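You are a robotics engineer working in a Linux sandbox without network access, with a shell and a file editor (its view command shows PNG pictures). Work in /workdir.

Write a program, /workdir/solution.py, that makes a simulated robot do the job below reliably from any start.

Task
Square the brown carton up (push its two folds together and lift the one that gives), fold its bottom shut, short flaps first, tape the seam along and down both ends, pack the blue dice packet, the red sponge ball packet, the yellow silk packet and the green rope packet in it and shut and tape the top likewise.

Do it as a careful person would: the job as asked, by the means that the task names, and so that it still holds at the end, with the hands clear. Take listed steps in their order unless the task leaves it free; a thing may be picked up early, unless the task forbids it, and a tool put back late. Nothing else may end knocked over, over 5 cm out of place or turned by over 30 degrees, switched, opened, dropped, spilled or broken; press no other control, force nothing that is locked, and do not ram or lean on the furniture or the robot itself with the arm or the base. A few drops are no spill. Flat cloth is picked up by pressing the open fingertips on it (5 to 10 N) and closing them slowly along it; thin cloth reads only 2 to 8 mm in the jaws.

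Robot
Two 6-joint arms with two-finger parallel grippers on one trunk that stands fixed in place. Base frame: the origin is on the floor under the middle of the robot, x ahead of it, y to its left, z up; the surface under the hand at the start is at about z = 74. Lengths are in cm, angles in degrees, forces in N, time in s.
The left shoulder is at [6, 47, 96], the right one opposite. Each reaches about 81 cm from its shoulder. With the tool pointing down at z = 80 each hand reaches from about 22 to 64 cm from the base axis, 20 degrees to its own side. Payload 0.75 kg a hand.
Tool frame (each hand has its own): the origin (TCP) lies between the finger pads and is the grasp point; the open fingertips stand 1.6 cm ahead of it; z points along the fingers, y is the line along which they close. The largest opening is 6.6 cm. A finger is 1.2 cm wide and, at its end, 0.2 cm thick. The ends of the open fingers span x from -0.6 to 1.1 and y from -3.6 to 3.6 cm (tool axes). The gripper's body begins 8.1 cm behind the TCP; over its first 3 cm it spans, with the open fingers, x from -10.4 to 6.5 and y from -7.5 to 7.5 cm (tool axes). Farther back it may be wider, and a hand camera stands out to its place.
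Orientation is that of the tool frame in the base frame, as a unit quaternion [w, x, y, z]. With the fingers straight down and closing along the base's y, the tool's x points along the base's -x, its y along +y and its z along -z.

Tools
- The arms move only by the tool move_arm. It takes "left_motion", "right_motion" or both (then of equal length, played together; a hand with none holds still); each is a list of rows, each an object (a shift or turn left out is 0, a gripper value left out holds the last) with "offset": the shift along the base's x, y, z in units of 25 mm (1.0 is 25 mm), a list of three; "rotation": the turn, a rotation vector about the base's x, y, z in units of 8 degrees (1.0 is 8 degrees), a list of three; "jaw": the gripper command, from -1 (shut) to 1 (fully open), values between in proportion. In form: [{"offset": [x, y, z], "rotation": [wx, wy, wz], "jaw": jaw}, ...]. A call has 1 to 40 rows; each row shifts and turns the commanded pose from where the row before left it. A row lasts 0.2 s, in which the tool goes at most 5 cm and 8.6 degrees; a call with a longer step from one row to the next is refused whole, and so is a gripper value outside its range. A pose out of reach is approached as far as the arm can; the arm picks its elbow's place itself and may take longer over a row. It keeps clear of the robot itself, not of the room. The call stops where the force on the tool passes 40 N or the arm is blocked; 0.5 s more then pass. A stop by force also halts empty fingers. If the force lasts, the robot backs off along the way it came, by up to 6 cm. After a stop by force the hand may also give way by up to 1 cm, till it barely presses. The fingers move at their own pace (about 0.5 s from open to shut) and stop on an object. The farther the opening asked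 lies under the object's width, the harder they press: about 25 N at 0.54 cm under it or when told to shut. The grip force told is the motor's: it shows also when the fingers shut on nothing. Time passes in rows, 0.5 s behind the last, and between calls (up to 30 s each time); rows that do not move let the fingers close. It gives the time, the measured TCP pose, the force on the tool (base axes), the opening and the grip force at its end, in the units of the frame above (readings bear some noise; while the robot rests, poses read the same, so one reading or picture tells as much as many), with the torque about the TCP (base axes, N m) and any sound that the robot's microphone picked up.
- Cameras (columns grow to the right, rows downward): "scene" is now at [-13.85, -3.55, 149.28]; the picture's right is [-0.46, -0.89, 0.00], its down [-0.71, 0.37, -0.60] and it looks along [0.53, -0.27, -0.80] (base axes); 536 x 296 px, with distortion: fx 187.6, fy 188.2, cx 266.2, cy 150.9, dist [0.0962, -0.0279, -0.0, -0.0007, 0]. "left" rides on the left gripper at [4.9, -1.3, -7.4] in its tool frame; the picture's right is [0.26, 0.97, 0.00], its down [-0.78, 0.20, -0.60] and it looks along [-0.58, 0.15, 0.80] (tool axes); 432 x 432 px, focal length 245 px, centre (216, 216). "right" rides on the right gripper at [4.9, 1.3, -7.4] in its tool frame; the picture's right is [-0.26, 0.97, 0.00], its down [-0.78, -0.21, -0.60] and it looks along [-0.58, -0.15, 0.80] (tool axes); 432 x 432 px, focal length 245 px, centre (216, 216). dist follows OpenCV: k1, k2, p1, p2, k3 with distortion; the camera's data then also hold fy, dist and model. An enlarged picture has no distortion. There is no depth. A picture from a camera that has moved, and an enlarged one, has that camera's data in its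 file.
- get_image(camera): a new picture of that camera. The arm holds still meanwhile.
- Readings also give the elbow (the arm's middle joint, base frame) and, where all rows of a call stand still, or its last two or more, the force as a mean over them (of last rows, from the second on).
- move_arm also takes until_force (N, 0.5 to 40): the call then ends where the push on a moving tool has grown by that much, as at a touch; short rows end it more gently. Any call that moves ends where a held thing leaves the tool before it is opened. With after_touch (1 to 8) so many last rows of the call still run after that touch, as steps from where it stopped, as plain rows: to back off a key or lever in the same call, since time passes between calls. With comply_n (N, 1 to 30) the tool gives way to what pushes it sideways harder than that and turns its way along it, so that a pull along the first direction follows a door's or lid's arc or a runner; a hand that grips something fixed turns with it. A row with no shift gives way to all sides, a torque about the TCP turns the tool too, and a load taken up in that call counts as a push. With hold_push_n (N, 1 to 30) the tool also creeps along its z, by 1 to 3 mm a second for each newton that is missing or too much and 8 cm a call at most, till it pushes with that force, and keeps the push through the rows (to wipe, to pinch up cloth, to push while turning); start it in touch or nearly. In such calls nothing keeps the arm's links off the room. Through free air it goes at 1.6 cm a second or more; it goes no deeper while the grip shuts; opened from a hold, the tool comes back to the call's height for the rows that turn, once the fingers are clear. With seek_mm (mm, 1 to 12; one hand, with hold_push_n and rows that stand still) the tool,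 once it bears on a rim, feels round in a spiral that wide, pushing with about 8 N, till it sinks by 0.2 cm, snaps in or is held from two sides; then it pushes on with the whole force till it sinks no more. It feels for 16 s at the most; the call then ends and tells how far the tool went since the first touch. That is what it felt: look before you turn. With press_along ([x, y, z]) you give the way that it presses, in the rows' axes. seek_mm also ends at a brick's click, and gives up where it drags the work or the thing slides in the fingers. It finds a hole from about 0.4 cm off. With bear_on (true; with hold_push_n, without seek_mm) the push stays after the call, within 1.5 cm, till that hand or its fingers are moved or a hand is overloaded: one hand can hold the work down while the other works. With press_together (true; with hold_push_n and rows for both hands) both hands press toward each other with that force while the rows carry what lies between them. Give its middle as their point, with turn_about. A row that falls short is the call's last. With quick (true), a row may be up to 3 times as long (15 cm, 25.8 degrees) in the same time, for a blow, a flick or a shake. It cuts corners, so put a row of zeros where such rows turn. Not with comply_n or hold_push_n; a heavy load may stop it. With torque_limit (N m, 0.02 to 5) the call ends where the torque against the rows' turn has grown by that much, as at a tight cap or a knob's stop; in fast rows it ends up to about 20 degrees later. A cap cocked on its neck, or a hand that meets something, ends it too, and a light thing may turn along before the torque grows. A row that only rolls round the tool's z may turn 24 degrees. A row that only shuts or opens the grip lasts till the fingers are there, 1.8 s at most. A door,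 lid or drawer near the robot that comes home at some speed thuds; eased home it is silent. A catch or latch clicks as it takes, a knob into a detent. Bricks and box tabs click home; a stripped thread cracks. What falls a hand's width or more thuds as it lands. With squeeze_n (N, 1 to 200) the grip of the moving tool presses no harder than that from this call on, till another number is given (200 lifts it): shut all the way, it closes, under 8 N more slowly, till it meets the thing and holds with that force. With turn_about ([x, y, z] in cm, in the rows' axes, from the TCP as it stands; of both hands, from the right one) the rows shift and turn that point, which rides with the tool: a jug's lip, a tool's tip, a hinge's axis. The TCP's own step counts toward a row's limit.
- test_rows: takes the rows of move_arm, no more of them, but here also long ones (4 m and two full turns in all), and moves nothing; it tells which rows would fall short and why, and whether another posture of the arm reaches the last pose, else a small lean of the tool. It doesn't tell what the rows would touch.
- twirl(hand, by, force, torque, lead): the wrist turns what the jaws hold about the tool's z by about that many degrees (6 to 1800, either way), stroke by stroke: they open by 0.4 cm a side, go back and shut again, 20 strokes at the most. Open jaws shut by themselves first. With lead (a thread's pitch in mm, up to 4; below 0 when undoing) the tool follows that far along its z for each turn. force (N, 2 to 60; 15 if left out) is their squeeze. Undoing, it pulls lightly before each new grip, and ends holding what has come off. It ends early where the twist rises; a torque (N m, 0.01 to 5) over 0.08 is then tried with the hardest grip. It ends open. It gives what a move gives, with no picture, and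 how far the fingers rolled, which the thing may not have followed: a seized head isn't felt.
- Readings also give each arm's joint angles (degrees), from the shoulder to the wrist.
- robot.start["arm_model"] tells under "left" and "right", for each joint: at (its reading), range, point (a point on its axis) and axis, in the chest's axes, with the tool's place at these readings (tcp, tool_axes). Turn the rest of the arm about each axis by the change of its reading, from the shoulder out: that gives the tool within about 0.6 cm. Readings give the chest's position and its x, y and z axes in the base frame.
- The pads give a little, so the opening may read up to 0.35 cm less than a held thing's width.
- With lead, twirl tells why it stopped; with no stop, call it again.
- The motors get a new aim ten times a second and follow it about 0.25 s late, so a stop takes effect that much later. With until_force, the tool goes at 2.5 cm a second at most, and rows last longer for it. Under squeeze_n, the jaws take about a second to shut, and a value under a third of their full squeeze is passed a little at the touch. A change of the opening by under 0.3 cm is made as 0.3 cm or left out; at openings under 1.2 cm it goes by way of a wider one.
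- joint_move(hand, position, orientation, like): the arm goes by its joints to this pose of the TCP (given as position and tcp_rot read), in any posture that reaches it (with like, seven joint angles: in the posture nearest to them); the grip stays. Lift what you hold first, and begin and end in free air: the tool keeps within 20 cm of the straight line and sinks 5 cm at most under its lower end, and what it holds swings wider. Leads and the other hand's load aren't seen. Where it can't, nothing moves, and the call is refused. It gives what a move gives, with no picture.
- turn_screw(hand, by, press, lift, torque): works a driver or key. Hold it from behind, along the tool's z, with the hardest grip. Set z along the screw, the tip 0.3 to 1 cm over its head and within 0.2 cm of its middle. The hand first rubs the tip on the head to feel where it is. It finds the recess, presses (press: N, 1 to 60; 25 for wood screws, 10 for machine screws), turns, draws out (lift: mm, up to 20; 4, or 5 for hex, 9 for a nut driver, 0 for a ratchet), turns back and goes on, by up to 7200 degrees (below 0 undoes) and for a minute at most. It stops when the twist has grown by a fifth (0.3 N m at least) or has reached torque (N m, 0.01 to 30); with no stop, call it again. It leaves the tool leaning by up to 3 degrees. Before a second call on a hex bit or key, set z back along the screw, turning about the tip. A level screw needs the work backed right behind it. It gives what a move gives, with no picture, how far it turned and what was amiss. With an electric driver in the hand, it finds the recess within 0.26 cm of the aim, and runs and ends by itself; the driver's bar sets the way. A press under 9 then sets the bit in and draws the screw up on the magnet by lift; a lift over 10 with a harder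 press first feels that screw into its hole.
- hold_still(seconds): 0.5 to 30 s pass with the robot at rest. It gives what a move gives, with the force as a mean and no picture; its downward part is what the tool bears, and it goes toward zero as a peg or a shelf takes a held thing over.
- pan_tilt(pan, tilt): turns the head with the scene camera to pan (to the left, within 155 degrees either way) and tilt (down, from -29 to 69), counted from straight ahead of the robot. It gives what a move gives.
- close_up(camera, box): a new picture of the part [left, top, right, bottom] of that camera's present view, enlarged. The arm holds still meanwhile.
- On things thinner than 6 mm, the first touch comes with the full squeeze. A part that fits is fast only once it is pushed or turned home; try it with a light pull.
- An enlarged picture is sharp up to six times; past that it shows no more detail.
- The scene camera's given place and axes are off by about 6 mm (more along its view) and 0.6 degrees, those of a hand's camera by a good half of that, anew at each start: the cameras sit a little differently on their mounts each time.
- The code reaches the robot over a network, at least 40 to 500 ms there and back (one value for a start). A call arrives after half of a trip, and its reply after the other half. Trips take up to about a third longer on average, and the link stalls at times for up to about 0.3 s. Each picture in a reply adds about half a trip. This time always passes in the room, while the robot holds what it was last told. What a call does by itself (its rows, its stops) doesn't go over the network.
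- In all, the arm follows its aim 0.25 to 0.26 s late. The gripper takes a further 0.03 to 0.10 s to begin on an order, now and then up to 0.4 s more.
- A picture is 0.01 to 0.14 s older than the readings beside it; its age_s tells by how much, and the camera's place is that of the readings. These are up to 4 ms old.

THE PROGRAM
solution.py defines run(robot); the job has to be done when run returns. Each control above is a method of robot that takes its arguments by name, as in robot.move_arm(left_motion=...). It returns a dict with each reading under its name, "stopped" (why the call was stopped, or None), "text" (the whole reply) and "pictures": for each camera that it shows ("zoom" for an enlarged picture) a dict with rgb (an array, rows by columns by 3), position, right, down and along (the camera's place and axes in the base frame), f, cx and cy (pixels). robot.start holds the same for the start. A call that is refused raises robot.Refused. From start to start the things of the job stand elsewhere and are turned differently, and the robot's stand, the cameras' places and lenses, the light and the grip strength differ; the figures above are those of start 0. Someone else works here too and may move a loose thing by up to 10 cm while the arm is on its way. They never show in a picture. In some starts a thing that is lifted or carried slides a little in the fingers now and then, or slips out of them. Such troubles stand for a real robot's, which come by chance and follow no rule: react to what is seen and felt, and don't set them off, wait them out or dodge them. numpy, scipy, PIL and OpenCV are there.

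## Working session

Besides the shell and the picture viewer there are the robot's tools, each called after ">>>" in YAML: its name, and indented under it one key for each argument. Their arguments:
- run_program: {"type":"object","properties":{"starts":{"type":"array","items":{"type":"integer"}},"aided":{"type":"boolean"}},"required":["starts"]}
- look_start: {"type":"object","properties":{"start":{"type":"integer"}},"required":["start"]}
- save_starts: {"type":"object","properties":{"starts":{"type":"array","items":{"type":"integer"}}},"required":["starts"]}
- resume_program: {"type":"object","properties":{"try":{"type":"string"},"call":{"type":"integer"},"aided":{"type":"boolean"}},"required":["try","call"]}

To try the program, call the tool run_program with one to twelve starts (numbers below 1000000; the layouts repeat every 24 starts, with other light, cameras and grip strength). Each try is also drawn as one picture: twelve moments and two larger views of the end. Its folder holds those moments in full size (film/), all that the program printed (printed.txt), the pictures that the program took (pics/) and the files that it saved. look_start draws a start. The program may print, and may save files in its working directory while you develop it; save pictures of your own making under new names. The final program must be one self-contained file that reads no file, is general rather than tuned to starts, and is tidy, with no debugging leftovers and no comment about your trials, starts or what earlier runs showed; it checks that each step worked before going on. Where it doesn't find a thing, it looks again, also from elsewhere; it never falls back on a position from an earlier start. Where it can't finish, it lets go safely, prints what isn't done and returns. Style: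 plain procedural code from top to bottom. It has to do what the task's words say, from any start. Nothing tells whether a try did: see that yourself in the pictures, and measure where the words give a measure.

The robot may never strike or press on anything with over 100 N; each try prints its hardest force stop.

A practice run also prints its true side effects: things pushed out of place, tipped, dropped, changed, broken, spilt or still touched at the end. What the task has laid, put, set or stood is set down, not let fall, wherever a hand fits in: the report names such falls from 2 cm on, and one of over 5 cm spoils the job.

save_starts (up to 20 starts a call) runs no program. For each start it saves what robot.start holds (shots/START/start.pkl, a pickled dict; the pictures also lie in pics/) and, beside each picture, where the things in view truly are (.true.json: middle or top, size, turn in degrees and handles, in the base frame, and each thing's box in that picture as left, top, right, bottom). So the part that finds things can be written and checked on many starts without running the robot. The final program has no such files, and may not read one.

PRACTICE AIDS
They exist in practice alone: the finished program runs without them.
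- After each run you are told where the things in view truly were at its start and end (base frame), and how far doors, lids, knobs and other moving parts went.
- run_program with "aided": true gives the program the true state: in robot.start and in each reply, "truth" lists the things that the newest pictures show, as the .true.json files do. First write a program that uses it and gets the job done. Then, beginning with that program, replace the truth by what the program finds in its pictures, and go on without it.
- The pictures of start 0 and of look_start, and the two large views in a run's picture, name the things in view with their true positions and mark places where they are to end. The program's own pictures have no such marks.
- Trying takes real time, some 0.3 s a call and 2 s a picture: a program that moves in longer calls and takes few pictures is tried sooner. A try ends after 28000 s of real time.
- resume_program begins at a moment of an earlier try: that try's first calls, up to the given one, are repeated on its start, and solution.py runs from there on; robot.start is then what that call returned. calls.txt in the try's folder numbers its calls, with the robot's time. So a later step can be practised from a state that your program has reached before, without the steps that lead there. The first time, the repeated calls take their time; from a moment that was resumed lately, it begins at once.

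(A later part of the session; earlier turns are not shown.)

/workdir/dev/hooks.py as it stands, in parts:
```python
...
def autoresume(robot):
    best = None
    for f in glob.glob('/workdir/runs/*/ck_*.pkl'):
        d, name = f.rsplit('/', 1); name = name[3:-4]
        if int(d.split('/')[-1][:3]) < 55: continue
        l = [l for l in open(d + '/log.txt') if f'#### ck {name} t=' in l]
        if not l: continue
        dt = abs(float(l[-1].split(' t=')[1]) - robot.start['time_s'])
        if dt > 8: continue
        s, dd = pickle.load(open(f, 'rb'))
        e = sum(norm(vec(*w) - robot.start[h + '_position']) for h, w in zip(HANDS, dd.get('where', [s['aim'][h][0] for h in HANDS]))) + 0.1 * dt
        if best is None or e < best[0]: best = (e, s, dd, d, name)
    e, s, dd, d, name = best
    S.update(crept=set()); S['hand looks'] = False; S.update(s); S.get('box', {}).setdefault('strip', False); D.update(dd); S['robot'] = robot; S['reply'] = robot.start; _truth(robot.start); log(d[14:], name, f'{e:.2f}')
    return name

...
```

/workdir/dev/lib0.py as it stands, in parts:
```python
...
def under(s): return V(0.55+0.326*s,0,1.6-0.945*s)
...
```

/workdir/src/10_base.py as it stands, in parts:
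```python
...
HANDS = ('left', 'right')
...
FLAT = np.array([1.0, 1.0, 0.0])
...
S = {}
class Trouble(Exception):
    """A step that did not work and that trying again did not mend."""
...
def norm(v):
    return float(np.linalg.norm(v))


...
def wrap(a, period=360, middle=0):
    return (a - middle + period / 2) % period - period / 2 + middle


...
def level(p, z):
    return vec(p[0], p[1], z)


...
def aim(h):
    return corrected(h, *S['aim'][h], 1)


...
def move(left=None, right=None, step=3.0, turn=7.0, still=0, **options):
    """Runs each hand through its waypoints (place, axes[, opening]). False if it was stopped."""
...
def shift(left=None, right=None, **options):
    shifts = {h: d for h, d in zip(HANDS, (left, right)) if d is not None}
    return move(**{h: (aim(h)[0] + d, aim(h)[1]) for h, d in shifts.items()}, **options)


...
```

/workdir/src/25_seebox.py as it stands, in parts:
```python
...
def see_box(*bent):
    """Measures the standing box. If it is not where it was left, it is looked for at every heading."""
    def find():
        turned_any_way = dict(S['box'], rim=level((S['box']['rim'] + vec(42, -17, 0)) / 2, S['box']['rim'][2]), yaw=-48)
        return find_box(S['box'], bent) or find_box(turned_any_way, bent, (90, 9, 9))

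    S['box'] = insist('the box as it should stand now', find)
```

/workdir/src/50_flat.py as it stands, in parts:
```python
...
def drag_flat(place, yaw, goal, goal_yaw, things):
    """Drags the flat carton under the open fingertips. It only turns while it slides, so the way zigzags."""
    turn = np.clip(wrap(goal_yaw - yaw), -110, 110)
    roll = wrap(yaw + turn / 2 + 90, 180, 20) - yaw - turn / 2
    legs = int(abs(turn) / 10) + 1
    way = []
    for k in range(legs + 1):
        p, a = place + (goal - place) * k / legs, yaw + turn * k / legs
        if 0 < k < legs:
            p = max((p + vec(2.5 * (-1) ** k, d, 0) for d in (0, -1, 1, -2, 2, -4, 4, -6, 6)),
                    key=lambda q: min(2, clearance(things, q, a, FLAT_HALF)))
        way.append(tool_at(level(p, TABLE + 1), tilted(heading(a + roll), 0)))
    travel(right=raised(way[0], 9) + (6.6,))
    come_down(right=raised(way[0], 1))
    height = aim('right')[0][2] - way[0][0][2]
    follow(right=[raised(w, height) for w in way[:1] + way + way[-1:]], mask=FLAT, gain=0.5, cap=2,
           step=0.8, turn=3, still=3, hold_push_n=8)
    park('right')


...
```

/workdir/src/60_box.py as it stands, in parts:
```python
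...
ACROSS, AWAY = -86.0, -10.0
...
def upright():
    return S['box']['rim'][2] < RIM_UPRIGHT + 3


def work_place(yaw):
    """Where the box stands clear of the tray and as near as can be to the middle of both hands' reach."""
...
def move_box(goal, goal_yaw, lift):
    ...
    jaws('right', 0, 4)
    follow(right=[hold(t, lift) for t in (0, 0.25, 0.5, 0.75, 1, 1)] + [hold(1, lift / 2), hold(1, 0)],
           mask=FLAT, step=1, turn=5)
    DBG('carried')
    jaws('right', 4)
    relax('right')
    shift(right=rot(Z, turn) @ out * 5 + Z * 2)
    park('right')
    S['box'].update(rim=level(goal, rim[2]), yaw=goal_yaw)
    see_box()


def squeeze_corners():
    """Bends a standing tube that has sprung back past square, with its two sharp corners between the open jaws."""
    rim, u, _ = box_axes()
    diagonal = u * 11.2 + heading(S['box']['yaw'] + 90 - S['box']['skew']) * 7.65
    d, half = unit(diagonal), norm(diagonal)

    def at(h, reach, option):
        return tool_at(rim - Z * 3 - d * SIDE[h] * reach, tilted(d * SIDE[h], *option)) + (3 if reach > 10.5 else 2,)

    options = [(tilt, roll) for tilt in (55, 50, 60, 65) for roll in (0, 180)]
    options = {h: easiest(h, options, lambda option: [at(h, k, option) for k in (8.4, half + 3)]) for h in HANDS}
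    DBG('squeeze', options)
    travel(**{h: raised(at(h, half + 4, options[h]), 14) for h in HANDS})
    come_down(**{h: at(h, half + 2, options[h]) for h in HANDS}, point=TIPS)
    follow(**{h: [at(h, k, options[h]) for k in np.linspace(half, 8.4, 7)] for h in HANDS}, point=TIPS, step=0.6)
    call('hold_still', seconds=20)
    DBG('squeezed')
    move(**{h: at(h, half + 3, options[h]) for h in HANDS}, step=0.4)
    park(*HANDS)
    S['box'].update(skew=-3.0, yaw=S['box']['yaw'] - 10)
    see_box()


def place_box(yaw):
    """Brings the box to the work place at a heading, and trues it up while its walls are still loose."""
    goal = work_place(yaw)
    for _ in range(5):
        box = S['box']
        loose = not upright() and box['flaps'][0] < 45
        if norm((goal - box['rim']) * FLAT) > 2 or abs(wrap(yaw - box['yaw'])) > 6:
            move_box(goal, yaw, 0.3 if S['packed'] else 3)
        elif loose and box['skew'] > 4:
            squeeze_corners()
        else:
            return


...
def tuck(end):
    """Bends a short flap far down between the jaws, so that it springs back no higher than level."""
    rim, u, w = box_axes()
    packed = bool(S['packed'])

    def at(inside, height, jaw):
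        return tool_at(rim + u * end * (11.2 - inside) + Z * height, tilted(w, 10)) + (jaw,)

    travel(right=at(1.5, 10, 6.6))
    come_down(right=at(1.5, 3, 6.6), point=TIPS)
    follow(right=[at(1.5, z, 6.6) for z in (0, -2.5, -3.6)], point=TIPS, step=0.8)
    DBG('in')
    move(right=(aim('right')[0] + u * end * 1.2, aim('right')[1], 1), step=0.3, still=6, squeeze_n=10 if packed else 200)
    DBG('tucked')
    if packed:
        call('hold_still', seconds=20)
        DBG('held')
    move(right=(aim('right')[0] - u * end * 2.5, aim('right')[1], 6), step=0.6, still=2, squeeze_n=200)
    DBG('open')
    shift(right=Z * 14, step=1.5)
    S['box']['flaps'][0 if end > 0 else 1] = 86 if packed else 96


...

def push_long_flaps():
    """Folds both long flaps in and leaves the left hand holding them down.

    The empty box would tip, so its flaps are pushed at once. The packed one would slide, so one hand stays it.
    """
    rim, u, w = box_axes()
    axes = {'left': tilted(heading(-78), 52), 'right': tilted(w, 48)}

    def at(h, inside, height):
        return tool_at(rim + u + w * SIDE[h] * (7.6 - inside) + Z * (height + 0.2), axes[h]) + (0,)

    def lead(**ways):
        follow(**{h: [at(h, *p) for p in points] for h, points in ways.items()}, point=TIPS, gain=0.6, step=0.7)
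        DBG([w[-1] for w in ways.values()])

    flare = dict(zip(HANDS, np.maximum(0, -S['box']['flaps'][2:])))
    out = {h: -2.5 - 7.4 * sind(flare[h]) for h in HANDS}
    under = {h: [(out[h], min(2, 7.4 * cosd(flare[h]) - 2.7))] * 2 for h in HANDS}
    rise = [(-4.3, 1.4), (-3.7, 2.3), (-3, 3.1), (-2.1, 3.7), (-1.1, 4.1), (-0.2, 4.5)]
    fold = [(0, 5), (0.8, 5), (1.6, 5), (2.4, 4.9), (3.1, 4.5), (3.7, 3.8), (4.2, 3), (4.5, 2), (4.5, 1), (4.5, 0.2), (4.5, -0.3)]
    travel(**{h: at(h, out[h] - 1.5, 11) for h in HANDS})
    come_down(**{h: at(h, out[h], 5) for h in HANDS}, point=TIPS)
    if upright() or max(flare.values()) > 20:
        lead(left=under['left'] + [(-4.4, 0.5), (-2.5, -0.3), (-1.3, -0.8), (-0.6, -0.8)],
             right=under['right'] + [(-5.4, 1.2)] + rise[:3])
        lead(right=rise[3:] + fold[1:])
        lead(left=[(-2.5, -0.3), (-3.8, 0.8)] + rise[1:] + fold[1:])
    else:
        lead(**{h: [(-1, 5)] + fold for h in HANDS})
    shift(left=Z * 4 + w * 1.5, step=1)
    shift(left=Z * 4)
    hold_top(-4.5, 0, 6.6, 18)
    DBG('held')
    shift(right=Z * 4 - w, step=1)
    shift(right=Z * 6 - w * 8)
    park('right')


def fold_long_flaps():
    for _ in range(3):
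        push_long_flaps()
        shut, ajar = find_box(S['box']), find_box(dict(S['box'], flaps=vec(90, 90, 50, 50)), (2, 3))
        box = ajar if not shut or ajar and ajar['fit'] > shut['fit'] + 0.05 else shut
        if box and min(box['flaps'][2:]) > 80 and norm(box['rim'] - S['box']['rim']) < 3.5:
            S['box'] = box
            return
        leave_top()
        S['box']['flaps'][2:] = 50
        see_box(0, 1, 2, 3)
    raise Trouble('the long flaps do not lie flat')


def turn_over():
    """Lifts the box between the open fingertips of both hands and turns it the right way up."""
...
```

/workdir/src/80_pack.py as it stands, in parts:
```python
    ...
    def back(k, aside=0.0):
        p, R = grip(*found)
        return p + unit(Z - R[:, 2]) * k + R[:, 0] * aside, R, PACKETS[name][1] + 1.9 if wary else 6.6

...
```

View /workdir/view/a.png

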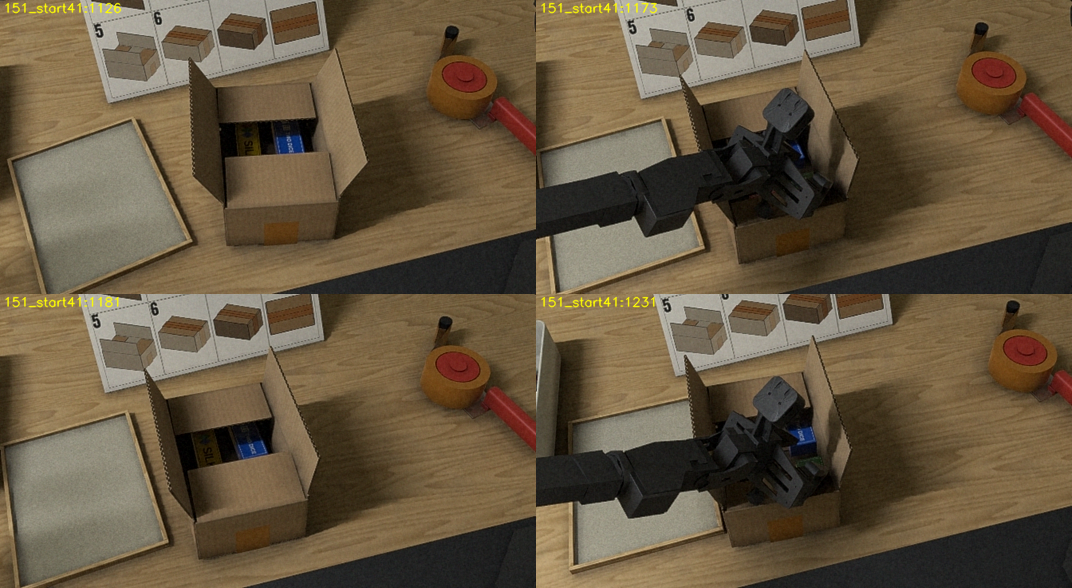

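```bash
cd /workdir && cat src/80_pack.py; for f in runs/1[3-5]*/log.txt; do awk -v f=$f '/#### ck long2/{print f, prev; p=1; next} p&&/ box /{print "      ->", $0; p=0} / box /{prev=$0}' $f; done | sed 's/  */ /g; s/runs\///; s/\/log.txt//; s/fit.*skew/skew/' | paste - - | sed 's/box \[[^]]*\]//g' | cut -c1-190
```

```text
# ---------------------------------------------------------------- packing

# The corner of the box that each packet goes to, along and across it. The two low ones share an end.
CORNERS = {'yellow': (1, 1), 'blue': (1, -1), 'red': (-1, 1), 'green': (-1, -1)}
BOX_FLOOR = TABLE + 0.75


def handover_place():
    """The spot beside the tray where the left hand sets packets down for the right one, and their heading there."""
    def cost(p):
        yaw = bearing(p - shoulder('left'))
        faults = [1.5 - clearance(S['tray'], p, yaw, (5.5, 4)), S['edge'] + 7 - p[0],
                  strain('left', p, tilted(heading(yaw), 30)) / 3, strain('right', p - heading(yaw) * 2.3, tilted(heading(yaw), 8)) + 0.5]
        return np.maximum(faults, 0).sum() - 0.05 * p[1]

    p = min((vec(x, y, TABLE + 2.5) for x in range(30, 46) for y in range(-22, 1)), key=cost)
    return level(p, TABLE), bearing(p - shoulder('left'))


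def grip_height(name):
    """How far above a packet's middle the jaws take it."""
    height = PACKETS[name][2]
    return max(height - 0.9, 2.1) - height / 2


def floor_at(place):
    return TRAY_FLOOR if clearance([place], *S['tray place'], (10.5, 13.5)) < 0 else TABLE


def packet_near(h, name, place, yaw):
    """A packet as a hand's camera sees it near a place, or None."""
    cam = hand_view(h)
    place, yaw, _ = match(cam, packet_model(name), place, 4, yaw + np.arange(-30, 31, 6), 0.25)
    place, yaw, score = match(cam, packet_model(name), place, 1, yaw + np.arange(-5, 5.1, 1), 0.16)
    return (place, yaw) if score > 0.3 else None


def holds(h):
    return 1.8 < gap(h) < 5.4


def pick(h, name, found, grip, wary):
    """Looks at a packet from close by and takes it in the pose that grip gives. True if it is held.

    A wary hand gives up where its camera does not show the packet at its place.
    """
    def back(k, aside=0.0):
        p, R = grip(*found)
        return p + unit(Z - R[:, 2]) * k + R[:, 0] * aside, R, PACKETS[name][1] + 1.9 if wary else 6.6

    travel(**{h: [(level(back(9)[0], 97),) + back(9)[1:], back(9, 2.5 * (h == 'right'))]}, still=1)
    seen = packet_near(h, name, *found)
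    if seen and norm(seen[0] - found[0]) < 2.5:
        found = seen
    elif wary:
        return False
    follow(**{h: [back(k) for k in (7, 5.8, 4.8)]}, gain=0.8, step=1.2, still=1)
    seen = packet_near(h, name, *found)
    if wary and not (seen and abs((seen[0] - found[0]) @ back(0)[1][:, 1]) < 0.8 and norm(seen[0] - found[0]) < 2):
        return False
    follow(**{h: [back(k) for k in (3, 1.2, 0)]}, gain=0.8, step=1.2, still=1, lagging=True)
    DBG('down', at=found[0], half=14)
    jaws(h, 0, 4)
    if not holds(h):
        jaws(h, 6.6)
    return holds(h)


def lift(h):
    shift(**{h: Z * 3}, step=1)
    shift(**{h: Z * 7}, step=2)


def lower(h, goal, height):
    """Lowers a held packet from a height onto its place. False if it meets something before it is there."""
    if follow(**{h: [raised(goal, z) for z in (height, height - 1.5, 3, 1.5)]}, gain=0.8, step=1.2, still=1):
        shift(**{h: Z * (goal[0] - pose(h)[0])[2]}, step=0.4, until_force=14)
    DBG('set', at=goal[0], half=20)
    log('   lowered', pose(h)[0] - goal[0])
    return pose(h)[0][2] < goal[0][2] + 1.5


def release(h):
    jaws(h, gap(h) + 1.3)
    shift(**{h: -aim(h)[1][:, 2] * 4}, step=1)


def tray_way():
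    """The direction of the tray's length that leads away from the left shoulder."""
    middle, yaw = S['tray place']
    return heading(wrap(yaw + 90, 180, bearing(middle - shoulder('left'))))


def draw_near(name, place):
    """Hooks the left fingertips behind a packet at the far end of the tray and draws it past the tray's middle."""
    _, width, height = PACKETS[name]
    way = tray_way()
    goal = S['tray place'][0] - way * 5

    def hook(p, turn, tilt):
        spot = level(p + way * (width / 2 + 3), TRAY_FLOOR + max(1.5, height - 1.4))
        return tool_at(spot, tilted(heading(bearing(way) + turn), tilt), finger_front(0)) + (3.5,)

    turn, tilt = easiest('left', [(-2.5 * k, 42 + k) for k in range(12)], lambda option: [hook(place, *option)])
    travel(left=raised(hook(place, turn, tilt), 14))
    come_down(5, left=hook(place, turn, tilt), point=TIPS)
    DBG('hook', turn, tilt, at=place, half=16)
    follow(left=[hook(place + (goal - place) * t, turn * (1 - t), tilt) for t in np.linspace(0, 1, 9)[1:]],
           point=TIPS, gain=0.6, lagging=True, step=0.7)
    DBG('drawn', at=place, half=16)
    shift(left=Z * 4 + way * 2, step=1)
    park('left')


def left_grip(name, option, place, yaw):
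    """The left hand's pose at a packet. For reach it tilts, then twists, leans and keeps to the packet's near end."""
    tilt, twist, lean, back = option
    yaw = wrap(yaw, 180, bearing(place - shoulder('left')))
    side = np.sign(wrap(bearing(place - shoulder('left')) - yaw))
    d = heading(yaw + side * twist)
    return place + Z * grip_height(name) - heading(yaw) * back, rot(d, side * lean) @ tilted(d, tilt)


def fetch(name, found, wary):
    """Brings a packet to the handover spot with the left hand. True if it has left its place."""
    spot, spot_yaw = S['handover']

    def leaving(option):
        height = PACKETS[name][2] / 2 + grip_height(name)
        return spot + Z * height - heading(spot_yaw) * option[3], tilted(heading(spot_yaw), option[0])

    options = [(tilt, 0, 0, 0) for tilt in range(20, 37, 4)] + [(36, 0, 0, 1), (36, 0, 0, 2)]
    options += [(36 + 6 * k, 15 * k, 12 * k, 2) for k in np.linspace(0.1, 1, 10)]
    option = easiest('left', options, lambda o: [left_grip(name, o, *found), leaving(o)])
    DBG('fetch', option)
    held = pick('left', name, found, lambda *packet: left_grip(name, option, *packet), wary)
    if held:
        lift('left')
        travel(left=raised(leaving(option), 9), step=3, turn=6)
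        if holds('left'):
            lower('left', leaving(option), 7)
            release('left')
    park('left')
    return held


def right_grip(name, place, yaw):
    """The right hand's pose at a packet that points along yaw: off its middle, so that the hand fits into the box."""
    d = heading(yaw)
    return place + Z * grip_height(name) + d * (6.15 - PACKETS[name][0] / 2), tilted(d, -8)


def print_in_hand():
    """The right hand's picture without its light and shade, which leaves the print on a held packet."""
    light = colours(hand_view('right')['rgb'])['light']
    return cv2.GaussianBlur(light, (0, 0), 2) - cv2.GaussianBlur(light, (0, 0), 8)


def still_sits(taken):
    """Whether a held packet's print lies within about 7 mm of where it was when it was taken."""
    fit = cv2.matchTemplate(print_in_hand()[:250, 80:290], taken[60:190, 140:230], cv2.TM_CCOEFF_NORMED)
    off = vec(*np.unravel_index(fit.argmax(), fit.shape)) - 60
    log('   sits', round(float(fit.max()), 2), off)
    return fit.max() > 0.4 and norm(off) < 22


def shows_in_box(name):
    """Whether the right hand's camera, held over the box, shows a packet's colour on the box's floor."""
    cam = hand_view('right')
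    floor = plan_view(cam, colours(cam['rgb'])[name + ' packet'], level(S['box']['rim'], BOX_FLOOR + 2.5), (14, 21), 0.5)
    log('   in box', name, floor.sum() / 4)
    return floor.sum() / 4 > 8


def put_in(name, found, wary):
    """Takes a packet with the right hand and sets it down in its corner of the box.

    One that has slid in the jaws would not fit there, so it goes back to be taken anew.
    """
    rim, u, w = box_axes()
    along, across = CORNERS[name]
    goal = (level(rim + u * along * 3.8 + w * across * 3, BOX_FLOOR + PACKETS[name][2] / 2 + grip_height(name) + 0.6),
            rot(u, across * 14) @ tilted(-along * u, -8))
    if pick('right', name, found, lambda place, yaw: right_grip(name, place, wrap(yaw, 180, found[1])), wary):
        source, taken = pose('right'), print_in_hand()
        lift('right')
        shift(right=Z * (99 - aim('right')[0][2]), step=2)
        travel(right=[raised(goal, 21), raised(goal, 16)], step=3, turn=6)
        placed = holds('right') and (not wary or still_sits(taken)) and lower('right', goal, 11)
        if placed:
            release('right')
        shift(right=Z * (goal[0][2] + 21 - aim('right')[0][2]), step=2)
        if not placed and holds('right'):
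            travel(right=[(level(source[0], 99), source[1]), raised(source, 9)], step=3, turn=6)
            lower('right', source, 7)
            release('right')
        else:
            jaws('right', 6.6)
            if shows_in_box(name):
                S['packed'].add(name)
    park('right')


def look_for_packet(name, place):
    """Finds a packet near a place, or else anywhere on the table."""
    found = find_packet(name, place, 11, floor_at(place)) or insist(
        f'the {name} packet', find_packet, name, vec(44, -5, 0), (26, 38), TABLE)
    if floor_at(found[0]) != floor_at(place):
        found = find_packet(name, found[0], 3, floor_at(found[0])) or found
    return found


def pack_one(name):
    """Takes a packet from wherever it lies now one step nearer to the box, till it is inside."""
    place, spot, stays = S['packets'][name][0], S['handover'][0], 0
    for attempt in range(12):
        last = place
        place, yaw = look_for_packet(name, place)
        stays = stays + 1 if attempt and norm(place - last) < 1 else 0
        yaw = min((yaw, yaw + 180), key=lambda a: cramp(*right_grip(name, place, a)))
        on_table, handy = floor_at(place) == TABLE, cramp(*right_grip(name, place, yaw)) < 2.2
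        far = strain('left', *left_grip(name, (28, 0, 0, 0), place, yaw)) > 0 and (place - S['tray place'][0]) @ tray_way() > 2
        if clearance([place], S['box']['rim'], S['box']['yaw'], BOX_HALF) < 0:
            S['packed'].add(name)
        elif on_table and 3 < norm((place - spot) * FLAT) < 13 and stays % 2 == handy:
            drag(place + Z * PACKETS[name][2] / 2, spot)
        elif on_table and handy:
            see_box()
            put_in(name, (place, yaw), stays < 4)
        elif not on_table and far and len(S['packed']) == 3 and stays < 2:
            draw_near(name, place)
        elif fetch(name, (place, yaw), stays < 2):
            place = spot
        if name in S['packed']:
            return
    raise Trouble(f'I cannot get the {name} packet into the box')


def pack():
    S['handover'] = handover_place()
    move_box(vec(42, S['handover'][0][1] - 21.5, 0), ACROSS, 3)
    S['packets'] = {name: look_for_packet(name, place) for name, (place, _) in S['packets'].items()}
    for name in sorted(PACKETS, key=lambda n: S['packets'][n][0] @ tray_way()):
        pack_one(name)
    see_box()
139_start16 [870]  -11 skew 0/0 [ 86 76 -25 -22] [ 89 81 -25 -21]	 -> [928]  -14 skew -1/-1 [90 90 90 89] [92 91 90 90]
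139_start6 [1097]  -10 skew 2/2 [ 87 77 -29 -20] [ 89 81 -29 -20]	 -> [1155]  -11 skew 0/-1 [90 90 90 90] [92 91 90 90]
139_start8 [856]  -12 skew -2/-2 [ 86 78 -29 -24] [ 89 81 -29 -23]	 -> [914]  -13 skew -2/-1 [90 90 90 90] [92 91 90 90]
139_start9 [874]  -12 skew -1/-1 [ 88 80 -38 -21] [ 89 81 -38 -22]	 -> [932]  -7 skew -2/-2 [90 90 90 89] [90 90 90 90]
141_start0 [818]  -12 skew -1/-1 [ 87 77 -29 -22] [ 89 81 -29 -21]	 -> [876]  -11 skew -1/-0 [90 90 89 90] [90 90 90 90]
141_start10 [863]  -12 skew 0/0 [ 87 75 -25 -20] [ 89 81 -25 -20]	 -> [921]  -14 skew 0/-1 [90 90 90 90] [90 90 90 90]
141_start14 [911]  -11 skew -0/-0 [ 86 77 -28 -21] [ 89 81 -28 -21]	 -> [969]  -12 skew -2/-1 [90 90 90 90] [91 90 90 90]
141_start18 [1013]  -11 skew -1/-1 [ 87 76 -25 -19] [ 89 81 -25 -20]	 -> [1071]  -12 skew -1/-2 [90 90 89 88] [90 90 90 82]
141_start19 [1055]  -11 skew -0/-0 [ 87 77 -28 -23] [ 89 81 -28 -22]	 -> [1113]  -14 skew -2/-0 [90 90 89 89] [93 92 90 90]
141_start3 [845]  -11 skew -1/-1 [ 86 78 -27 -23] [ 89 81 -27 -22]	 -> [903]  -13 skew -1/-1 [90 90 90 89] [92 91 90 90]
141_start4 [897]  -9 skew 0/0 [ 85 77 -32 -24] [ 89 81 -32 -24]	 -> [955]  -12 skew -3/-0 [90 90 91 90] [96 94 86 91]
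146_start12 [975]  -10 skew 2/2 [ 87 77 -26 -23] [ 89 81 -26 -23]	 -> [1033]  -13 skew 0/-1 [90 90 89 88] [93 92 90 90]
146_start15 [905]  -12 skew 1/1 [ 87 76 -29 -20] [ 89 81 -29 -20]	 -> [963]  -14 skew -1/-1 [90 90 90 90] [93 92 90 90]
146_start2 [881]  -12 skew 0/0 [ 87 77 -25 -23] [ 89 81 -25 -22]	 -> [939]  -10 skew -0/-1 [90 90 89 88] [90 90 90 90]
146_start20 [940]  -11 skew -1/-1 [ 86 75 -26 -23] [ 89 81 -26 -22]	 -> [998]  -13 skew -3/-1 [90 90 90 90] [93 92 90 90]
146_start21 [851]  -9 skew -0/-0 [ 87 77 -32 -24] [ 89 81 -32 -24]	 -> [909]  -13 skew -2/-1 [90 90 90 90] [91 90 86 90]
146_start22 [855]  -11 skew 0/0 [ 87 76 -25 -21] [ 89 81 -25 -23]	 -> [913]  -12 skew -1/-1 [90 90 89 90] [90 90 90 90]
146_start23 [903]  -8 skew 1/1 [ 71 75 -27 -22] [ 73 81 -27 -22]	 -> [950]  -25 skew 6/-0 [90 90 92 88] [ 74 80 -16 -1] TILT 83
146_start5 [1004]  -12 skew 2/2 [ 87 75 -27 -22] [ 89 81 -27 -22]	 -> [1062]  -13 skew 0/-0 [90 90 89 88] [90 90 90 90]
146_start8 [886]  -12 skew -0/-0 [ 86 77 -29 -25] [ 89 81 -29 -24]	 -> [944]  -14 skew -1/-1 [90 90 90 90] [96 94 90 91]
151_start25 [889]  -10 skew -1/-1 [ 87 78 -28 -25] [ 89 81 -28 -25]	 -> [947]  -13 skew -2/-1 [90 90 91 90] [93 92 90 90]
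151_start26 [904]  -10 skew 2/2 [ 85 79 -27 -23] [ 89 81 -27 -23]	 -> [962]  -10 skew 0/-0 [90 90 88 88] [90 90 90 90]
151_start31 [978]  -13 skew -0/-0 [ 87 76 -23 -20] [ 89 81 -23 -20]	 -> [1036]  -13 skew 0/-1 [90 90 90 90] [90 90 90 90]
151_start36 [943]  -9 skew 3/3 [ 87 77 -26 -23] [ 89 81 -26 -23]	 -> [1001]  -10 skew 0/-0 [90 90 89 87] [90 90 85 90]
151_start37 [951]  -9 skew 2/2 [ 86 78 -27 -23] [ 89 81 -27 -22]	 -> [1009]  -15 skew -1/-1 [90 90 90 89] [90 90 83 90]
151_start40 [900]  -10 skew 1/1 [ 86 78 -26 -22] [ 89 81 -26 -21]	 -> [958]  -13 skew -0/-0 [90 90 91 89] [94 93 90 90]
151_start41 [1126]  -9 skew 2/2 [ 87 77 -26 -24] [ 89 81 -26 -23]	 -> [1173]  1 skew 1/2 [90 90 90 90] [ 88 122 -16 -8]
151_start47 [874]  -9 skew 1/1 [ 86 75 -26 -21] [ 89 81 -26 -21]	 -> [932]  -15 skew -2/-0 [90 90 90 89] [90 90 83 90]
```

```bash
cd /workdir && awk '/#### ck short2 /{p=1} p' runs/151_start35/log.txt | sed 's/  */ /g' | cut -c1-190 | head -16; sed -n '984,1022p' runs/151_start35/calls.txt | awk '{printf "%s:%s:%s ", $1,$2,substr($4,1,2)}'; ls runs/151_start35/*.pkl | tail -22 | tr '\n' ' '
```

```text
[943] #### ck short2 t=1686.2
[963] box [ 41.1 -15.9 84.3] -88 fit 0.94 err [0.6 0.2] 0 skew 0/-0 [ 1 -2 -36 -25] [ 0 -2 -28 -24]
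[984] box [ 40.9 -15.9 84.3] -88 fit 0.91 err [0.6 0.1] 0 skew 0/-1 [ 58 59 -36 -26] [ 58 59 -28 -24]
[984] #### ck tuck2 t=1751.5
[1004] box [ 43. -16. 84.3] -12 fit 0.99 err [0.7 0.2] -0 skew 0/0 [ 57 58 -31 -24] [ 57 59 -31 -24]
[1016] MOVED blue dice packet [ 47.4 -20.9 76.1] [47.6, -20.7, 89.2] hand 18 ['tuck', 'shift', 'move', 'call']
[1016] MOVED red sponge ball packet [ 36.9 -11.8 76.6] [37.0, -11.7, 89.4] hand 23 ['tuck', 'shift', 'move', 'call']
[1016] MOVED yellow silk packet [ 47.6 -14.5 75.9] [47.7, -14.3, 88.9] hand 18 ['tuck', 'shift', 'move', 'call']
[1016] MOVED green rope packet [ 36.1 -18.6 76.4] [36.3, -18.5, 89.2] hand 23 ['tuck', 'shift', 'move', 'call']
[1017] MOVED blue dice packet [ 47.6 -20.7 89.2] [47.8, -20.6, 100.0] hand 16 ['park', 'shift', 'move', 'call']
[1017] MOVED red sponge ball packet [ 37. -11.7 89.4] [37.1, -11.6, 100.1] hand 22 ['park', 'shift', 'move', 'call']
[1017] MOVED yellow silk packet [ 47.7 -14.3 88.9] [47.9, -14.3, 99.9] hand 16 ['park', 'shift', 'move', 'call']
[1017] MOVED green rope packet [ 36.3 -18.5 89.2] [36.4, -18.4, 99.8] hand 21 ['park', 'shift', 'move', 'call']
[1018] MOVED blue dice packet [ 47.8 -20.6 100. ] [22.3, -48.0, 99.0] hand 36 ['park', 'travel', 'move', 'call']
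[1018] MOVED red sponge ball packet [ 37.1 -11.6 100.1] [28.7, -35.7, 97.5] hand 40 ['park', 'travel', 'move', 'call']
[1018] MOVED yellow silk packet [ 47.9 -14.3 99.9] [28.4, -46.8, 97.7] hand 42 ['park', 'travel', 'move', 'call']
984:1751.6:cl 985:1758.3:mo 986:1760.0:mo 987:1761.2:mo 988:1762.7:mo 989:1763.9:mo 990:1766.0:mo 991:1766.8:mo 992:1768.4:mo 993:1769.8:mo 994:1771.4:mo 995:1772.8:mo 996:1773.7:mo 997:1774.5:mo 998:1775.4:mo 999:1777.1:mo 1000:1778.0:mo 1001:1779.2:mo 1002:1780.5:mo 1003:1783.5:mo 1004:1783.7:cl 1005:1789.9:mo 1006:1791.4:mo 1007:1792.7:mo 1008:1793.8:mo 1009:1794.8:mo 1010:1796.5:mo 1011:1797.9:mo 1012:1799.0:mo 1013:1801.8:mo 1014:1822.5:ho 1015:1824.6:mo 1016:1827.2:mo 1017:1828.8:mo 1018:1832.0:mo 1019:1832.2:cl 1020:1835.4:cl 1021:1838.4:cl 1022:1842.6:cl runs/151_start35/p0912.pkl runs/151_start35/p0913.pkl runs/151_start35/p0914.pkl runs/151_start35/p0916.pkl runs/151_start35/p0920.pkl runs/151_start35/p0925.pkl runs/151_start35/p0930.pkl runs/151_start35/p0940.pkl runs/151_start35/p0943.pkl runs/151_start35/p0963.pkl runs/151_start35/p0984.pkl runs/151_start35/p1004.pkl runs/151_start35/p1019.pkl runs/151_start35/p1020.pkl runs/151_start35/p1021.pkl runs/151_start35/p1022.pkl runs/151_start35/p1024.pkl runs/151_start35/p1025.pkl runs/151_start35/p1026.pkl runs/151_start35/p1027.pkl runs/151_start35/p1029.pkl runs/151_start35/p1031.pkl 
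```

```bash
cd /workdir && for s in 151_start33 151_start41 151_start30 151_start36 151_start37; do echo == $s; awk '/#### ck square /{p=1} /#### ck short /{p=0} p' runs/$s/log.txt | sed 's/  */ /g' | cut -c1-150 | grep -v touch | head -14; done
```

```text
== 151_start33
[87] #### ck square t=140.0
[89] flat [ 48. -29.4 74.7] 270 err [0. 0.1] 0
[103] flat [ 35.1 -30. 74.7] 267 err [-0.2 0.1] 0
[130] STOP row 4 (left hand): at 40 N call move
[133] STOP row 3 (left hand): at 40 N call move
[139] push_folds 25 [ 36.7 -21.5 74. ]
[140] box [ 36.6 -27. 81.8] -92 fit 0.77 -0 skew 39/40 [0 1 0 0] [0 1 0 0] wall 49
[141] box [ 36.5 -27. 81.8] -92 fit 0.78 -0 skew 40/40 [ 0 1 -1 1] [ 0 1 -1 1] wall 49
[141] #### ck stand t=258.3
[144] >> right row 1 (row 1: the arm would meet the robot's body; short by 0.5 cm and 0.0 degrees)
[154] box [ 50.4 -18.2 91.6] -90 fit 0.18 err [13.6 9. ] 2 skew 23/-90 [0 2 0 4] [0 0 0 0] TILT 0
[155] box [ 48.1 -16.8 91.6] -90 fit 0.27 err [11.3 10.4] 2 skew 30/-90 [ 0 1 48 0] [ 0 0 48 0] TILT 0
[156] box [ 36.5 -27. 81.8] -92 fit 0.82 -0 skew 40/40 [-1 1 -1 0] [-1 1 -1 0] wall 49
[158] >> right row 3 (row 3: the arm would meet the robot's body; short by 0.6 cm and 0.0 degrees)
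== 151_start41
[86] #### ck square t=123.9
[88] flat [ 41. -24.8 74.7] 298 err [-0.3 -0. ] 0
[104] flat [ 39.1 -26.1 74.7] 287 err [-0.4 0.1] 0
[119] flat [ 38.8 -25.8 74.7] 284 err [-0.4 -0. ] 0
[133] flat [ 39. -25.8 74.7] 284 err [-0.3 -0. ] 0
[147] flat [ 39.1 -25.8 74.7] 284 err [-0.4 -0. ] 0
[161] flat [ 39.1 -25.8 74.7] 283 err [-0.5 -0. ] -1
[166] STOP row 3 (right hand): at 40 N call move
[187] push_folds 25 None
[189] flat [ 39.2 -25.9 74.7] 283 err [-0.5 -0. ] -1
[203] flat [ 39.3 -25.7 74.7] 283 err [-0.4 0.1] 0
[217] flat [ 39.2 -25.8 74.7] 283 err [-0.4 0. ] 0
[231] flat [ 39.2 -25.9 74.7] 283 err [-0.3 -0. ] 0
[245] flat [ 39.4 -25.8 74.7] 283 err [-0.2 0.1] 0
== 151_start30
[87] #### ck square t=129.1
[89] flat [ 41.6 -16.7 74.7] 243 err [-0.3 0.4] 0
[105] flat [ 34.7 -18.1 74.7] 254 err [-0.1 0.3] 1
[119] flat [ 34.7 -18.1 74.7] 254 err [-0.1 0.3] 1
[133] flat [ 34.4 -18.1 74.7] 254 err [-0.3 0.3] 1
[147] flat [ 34.6 -18.2 74.7] 254 err [-0.2 0.2] 0
[161] flat [ 34.3 -18.1 74.7] 254 err [-0.4 0.3] 0
[195] push_folds 25 [ 36.6 -12.6 74. ]
[196] box [38.9 -4.8 81.8] -105 fit 0.41 1 skew -0/87 [ 2 0 -2 0] [ 2 0 -2 0] wall 2
[197] box [38.9 -4.7 81.8] -105 fit 0.42 1 skew -0/87 [ 1 -2 -2 1] [ 1 -2 -2 1] wall 2
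[199] flat [ 34.3 -19. 74.7] 255 err [-0.2 0.2] 1
[213] flat [ 34.3 -18.3 74.7] 259 err [-0.2 0.2] 0
[227] flat [ 34.2 -18.3 74.7] 259 err [-0.2 0.2] 0
[241] flat [ 34. -18.3 74.7] 259 err [-0.3 0.2] 0
== 151_start36
[86] #### ck square t=159.3
[88] flat [ 49. -28.5 74.7] 258 err [-1.2 0.1] 0
[103] flat [ 38.7 -27.2 74.7] 265 err [-1.1 0.1] 0
[118] flat [ 37.9 -27.1 74.7] 267 err [-1.4 -0. ] -1
[132] flat [ 38.1 -27.1 74.7] 268 err [-1.1 -0. ] 0
[146] flat [ 38.1 -27.1 74.7] 268 err [-1.1 -0. ] 0
[160] flat [ 38.2 -27. 74.7] 269 err [-1.2 -0. ] 0
[198] push_folds 25 [ 39.6 -18.8 74. ]
[199] box [ 40. -19.7 81.8] -91 fit 0.82 -0 skew 7/7 [-1 0 2 -3] [-1 0 2 -3] wall 83
[199] #### ck stand t=404.1
[214] box [ 40.7 -17.7 91.6] -85 fit 0.96 err [-1.2 0.1] -0 skew 8/8 [ 0 0 -4 4] [0 0 0 0]
== 151_start37
[87] #### ck square t=134.0
[89] flat [ 35.7 -22.2 74.7] 244 err [-0.6 0. ] 0
[105] flat [ 38.2 -22.9 74.7] 255 err [-0.8 0.1] 0
[120] flat [ 36.6 -23. 74.7] 258 err [-0.9 0.1] 0
[135] flat [ 36.8 -23. 74.7] 260 err [-0.6 0.1] 0
[150] flat [ 36.4 -22.8 74.7] 261 err [-0.8 0.1] 0
[165] flat [ 36.2 -23. 74.7] 262 err [-0.8 0. ] 0
[203] push_folds 25 [ 39.2 -14. 74. ]
[204] box [ 40.5 -15.4 81.8] -99 fit 1.05 -0 skew 6/6 [-1 0 2 -4] [-1 0 2 -4] wall 84
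[204] #### ck stand t=354.2
[219] box [ 41.2 -16.2 91.6] -86 fit 0.91 err [-0.5 0.3] -1 skew 7/9 [-1 1 -4 1] [0 1 0 0]
```

```bash
cd /workdir && python3 - <<'E'
import re
def sub(f,a,b):
    s=open(f).read(); assert s.count(a)==1,(f,a,s.count(a)); open(f,'w').write(s.replace(a,b))
f='src/60_box.py'
sub(f,'''    """Brings the box to the work place at a heading, and trues it up while its walls are still loose."""
    goal = work_place(yaw)
    for _ in range(5):
        box = S['box']
        loose = not upright() and box['flaps'][0] < 45
        if norm((goal - box['rim']) * FLAT) > 2 or abs(wrap(yaw - box['yaw'])) > 6:
''','''    """Brings the box to the work place at a heading, and trues it up while its walls are still loose.

    The table holds a box that was bent past square as it is, so it has to be lifted to spring back.
    """
    goal = work_place(yaw)
    for _ in range(7):
        box = S['box']
        loose = not upright() and box['flaps'][0] < 45
        if norm((goal - box['rim']) * FLAT) > 2 or abs(wrap(yaw - box['yaw'])) > 6 or loose and box['skew'] < -4:
''')
sub(f,"S['box'].update(skew=-3.0, yaw=S['box']['yaw'] - 10)","S['box'].update(skew=-8.0, yaw=S['box']['yaw'] - 5)")
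sub(f,"S['box'].update(rim=level(goal, rim[2]), yaw=goal_yaw)","S['box'].update(rim=level(goal, rim[2]), yaw=goal_yaw, skew=max(-2.0, S['box']['skew']))")
sub(f,"move(right=(aim('right')[0] - u * end * 2.5, aim('right')[1], 6), step=0.6, still=2, squeeze_n=200)",
      "move(right=(aim('right')[0] - u * end * 2.2 + Z * 2.2, aim('right')[1], 6), step=0.6, still=2, squeeze_n=200)")
sub(f,"    shift(right=Z * 14, step=1.5)\n","    shift(right=Z * 12, step=1.5)\n")
sub(f,'''def push_long_flaps():
    """Folds both long flaps in and leaves the left hand holding them down.

    The empty box would tip, so its flaps are pushed at once. The packed one would slide, so one hand stays it.
    """''','''def push_long_flaps(first, second):
    """Folds both long flaps in and leaves the left hand holding them down.

    The empty box would tip, so its flaps are pushed at once. The packed one would slide, so the second hand
    stays it while the first one folds.
    """''')
sub(f,'''    def lead(**ways):
''','''    def lead(ways):
''')
sub(f,'''        lead(left=under['left'] + [(-4.4, 0.5), (-2.5, -0.3), (-1.3, -0.8), (-0.6, -0.8)],
             right=under['right'] + [(-5.4, 1.2)] + rise[:3])
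        lead(right=rise[3:] + fold[1:])
        lead(left=[(-2.5, -0.3), (-3.8, 0.8)] + rise[1:] + fold[1:])
    else:
        lead(**{h: [(-1, 5)] + fold for h in HANDS})''','''        lead({first: under[first] + [(-5.4, 1.2)] + rise[:3],
              second: under[second] + [(-4.4, 0.5), (-2.5, -0.3), (-1.3, -0.8), (-0.6, -0.8)]})
        lead({first: rise[3:] + fold[1:]})
        lead({second: [(-2.5, -0.3), (-3.8, 0.8)] + rise[1:] + fold[1:]})
    else:
        lead({h: [(-1, 5)] + fold for h in HANDS})''')
sub(f,'''def fold_long_flaps():
    for _ in range(3):
        push_long_flaps()
''','''def fold_long_flaps():
    """On a skewed box the near short flap juts out to one side, so the long flap on the other side goes first."""
    order = HANDS if S['box']['skew'] > 1.5 else HANDS[::-1]
    for _ in range(4):
        push_long_flaps(*order)
''')
sub(f,'''        see_box(0, 1, 2, 3)
    raise Trouble('the long flaps do not lie flat')''','''        see_box(0, 1, 2, 3)
        if max(S['box']['flaps'][2:]) < 20:
            place_box(AWAY)
        order = order[::-1]
    raise Trouble('the long flaps do not lie flat')''')
f='src/50_flat.py'
sub(f,'''    """Drags the flat carton under the open fingertips. It only turns while it slides, so the way zigzags."""
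    turn = np.clip(wrap(goal_yaw - yaw), -110, 110)
''','''    """Drags the flat carton under the open fingertips.

    It only turns while it slides, so the way zigzags, and it stays behind the hand's turn.
    """
    turn = wrap(goal_yaw - yaw)
    turn = np.clip(turn + np.clip(2 * turn, -12, 12), -110, 110)
''')
E
./go.sh stand "dict(square=3)"; grep -n "def run" -A32 dev/drv.py | head -60
```

```text
built
1:def run(robot):
2-    if robot.start['time_s']>0: name=autoresume(robot); name=RENAME.get(name,name)
3-    else: begin(robot); name=STEPS[0]
4-    try:
5-        for k in range(STEPS.index(name),len(STEPS)):
6-            n=STEPS[k]
7-            if n!=name: stage(n)
8-            if n==STOP: return
9-            D['stage']=n; D['dbg']=DBGS.get(n,0); globals()['s_'+n]()
10-        stage('end')
11-    except Trouble as e: log('TROUBLE',e)
```

>>> resume_program:
  try: "151_start33"
  call: 87
  aided: true

```text
start 33: the program ran to its end; ended at 291 s after 106 calls; force stops 2, the hardest at 40 N; side effects: none; picture: runs/152_start33/film.png
truly, at the start (base frame, cm): blue dice packet middle [61.9, 8.3, 76.0], turned 106.0 degrees; brown carton inside top [43.5, -22.0, 81.8], turned -90.0 degrees; red sponge ball packet middle [56.8, 1.5, 76.5], turned 101.0 degrees; yellow silk packet middle [49.2, 4.8, 75.8], turned 105.0 degrees; green rope packet middle [44.1, -0.5, 76.3], turned 100.0 degrees; brown carton back wall middle [48.0, -37.0, 75.1], turned to 178.0 degrees (shut 90.0, open 0.0); brown carton back bottom flap middle [39.1, -37.0, 75.1], turned to 0.0 degrees (shut 90.0, open 0.0); brown carton front bottom flap middle [39.1, -22.0, 74.2], turned to 0.0 degrees (shut 90.0, open 0.0); brown carton left bottom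 flap middle [39.5, -18.5, 74.8], turned to 0.0 degrees (shut 90.0, open 0.0); brown carton left wall middle [48.0, -18.5, 74.8], turned to 2.0 degrees (shut 90.0, open 0.0); brown carton back top flap middle [56.9, -37.0, 75.1], turned to 0.0 degrees (shut 90.0, open 0.0); brown carton front top flap middle [56.9, -22.0, 74.2], turned to 0.0 degrees (shut 90.0, open 0.0); brown carton left top flap middle [56.5, -18.5, 74.8], turned to 0.0 degrees (shut 90.0, open 0.0); red tape gun middle [56.0, -58.0, 76.9], turned 10.0 degrees; carton leaflet middle [84.0, -22.0, 87.3], turned -90.0 degrees; stock tray middle [53.2, 3.7, 74.6], turned 103.0 degrees
truly, at the end (base frame, cm): brown carton middle [38.0, -22.5, 74.2], turned -102.0 degrees; blue dice packet middle [61.9, 8.3, 76.0], turned 106.0 degrees; brown carton inside top [33.6, -21.5, 81.8], turned -102.0 degrees; red sponge ball packet middle [56.8, 1.5, 76.5], turned 101.0 degrees; yellow silk packet middle [49.2, 4.8, 75.8], turned 105.0 degrees; green rope packet middle [44.8, 0.2, 76.3], turned 105.0 degrees; brown carton back wall middle [35.7, -32.8, 85.2], turned to 134.7 degrees (shut 90.0, open 0.0); brown carton back bottom flap middle [27.0, -30.8, 85.2], turned to 0.0 degrees (shut 90.0, open 0.0); brown carton right wall middle [34.4, -38.5, 79.6], turned to 45.3 degrees (shut 90.0, open 0.0); brown carton right bottom flap middle [26.2, -36.7, 79.6], turned to -0.0 degrees (shut 90.0, open 0.0); brown carton back top flap middle [44.4, -34.7, 85.2], turned to 0.0 degrees (shut 90.0, open 0.0); brown carton right top flap middle [42.7, -40.3, 79.6], turned to -0.0 degrees (shut 90.0, open 0.0); red tape gun middle [45.4, -61.3, 76.9], turned 6.0 degrees; brown carton front bottom flap middle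 [29.3, -20.6, 74.2], turned to 0.0 degrees (shut 90.0, open 0.0); brown carton left wall middle [39.2, -16.7, 79.8], turned to 45.3 degrees (shut 90.0, open 0.0); brown carton left bottom flap middle [30.9, -14.9, 79.8], turned to 0.0 degrees (shut 90.0, open 0.0)
truly, parts that move: brown carton back wall turns from 90 (shut) to 0 (open) degrees: 178 at the start, 134.1 to 178 on the way, 134.7 at the end; brown carton back bottom flap turns from 90 (shut) to 0 (open) degrees: 0 at the start, 0 to 0 on the way, 0 at the end; brown carton front bottom flap turns from 90 (shut) to 0 (open) degrees: 0 at the start, 0 to 0.1 on the way, 0 at the end; brown carton left bottom flap turns from 90 (shut) to 0 (open) degrees: 0 at the start, 0 to 0 on the way, 0 at the end; brown carton left wall turns from 90 (shut) to 0 (open) degrees: 2 at the start, 2 to 45.9 on the way, 45.3 at the end; brown carton back top flap turns from 90 (shut) to 0 (open) degrees: 0 at the start, 0 to 0 on the way, 0 at the end; brown carton front top flap turns from 90 (shut) to 0 (open) degrees: 0 at the start, 0 to 1.2 on the way, 1.2 at the end; brown carton left top flap turns from 90 (shut) to 0 (open) degrees: 0 at the start, 0 to 0 on the way, 0 at the end
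```

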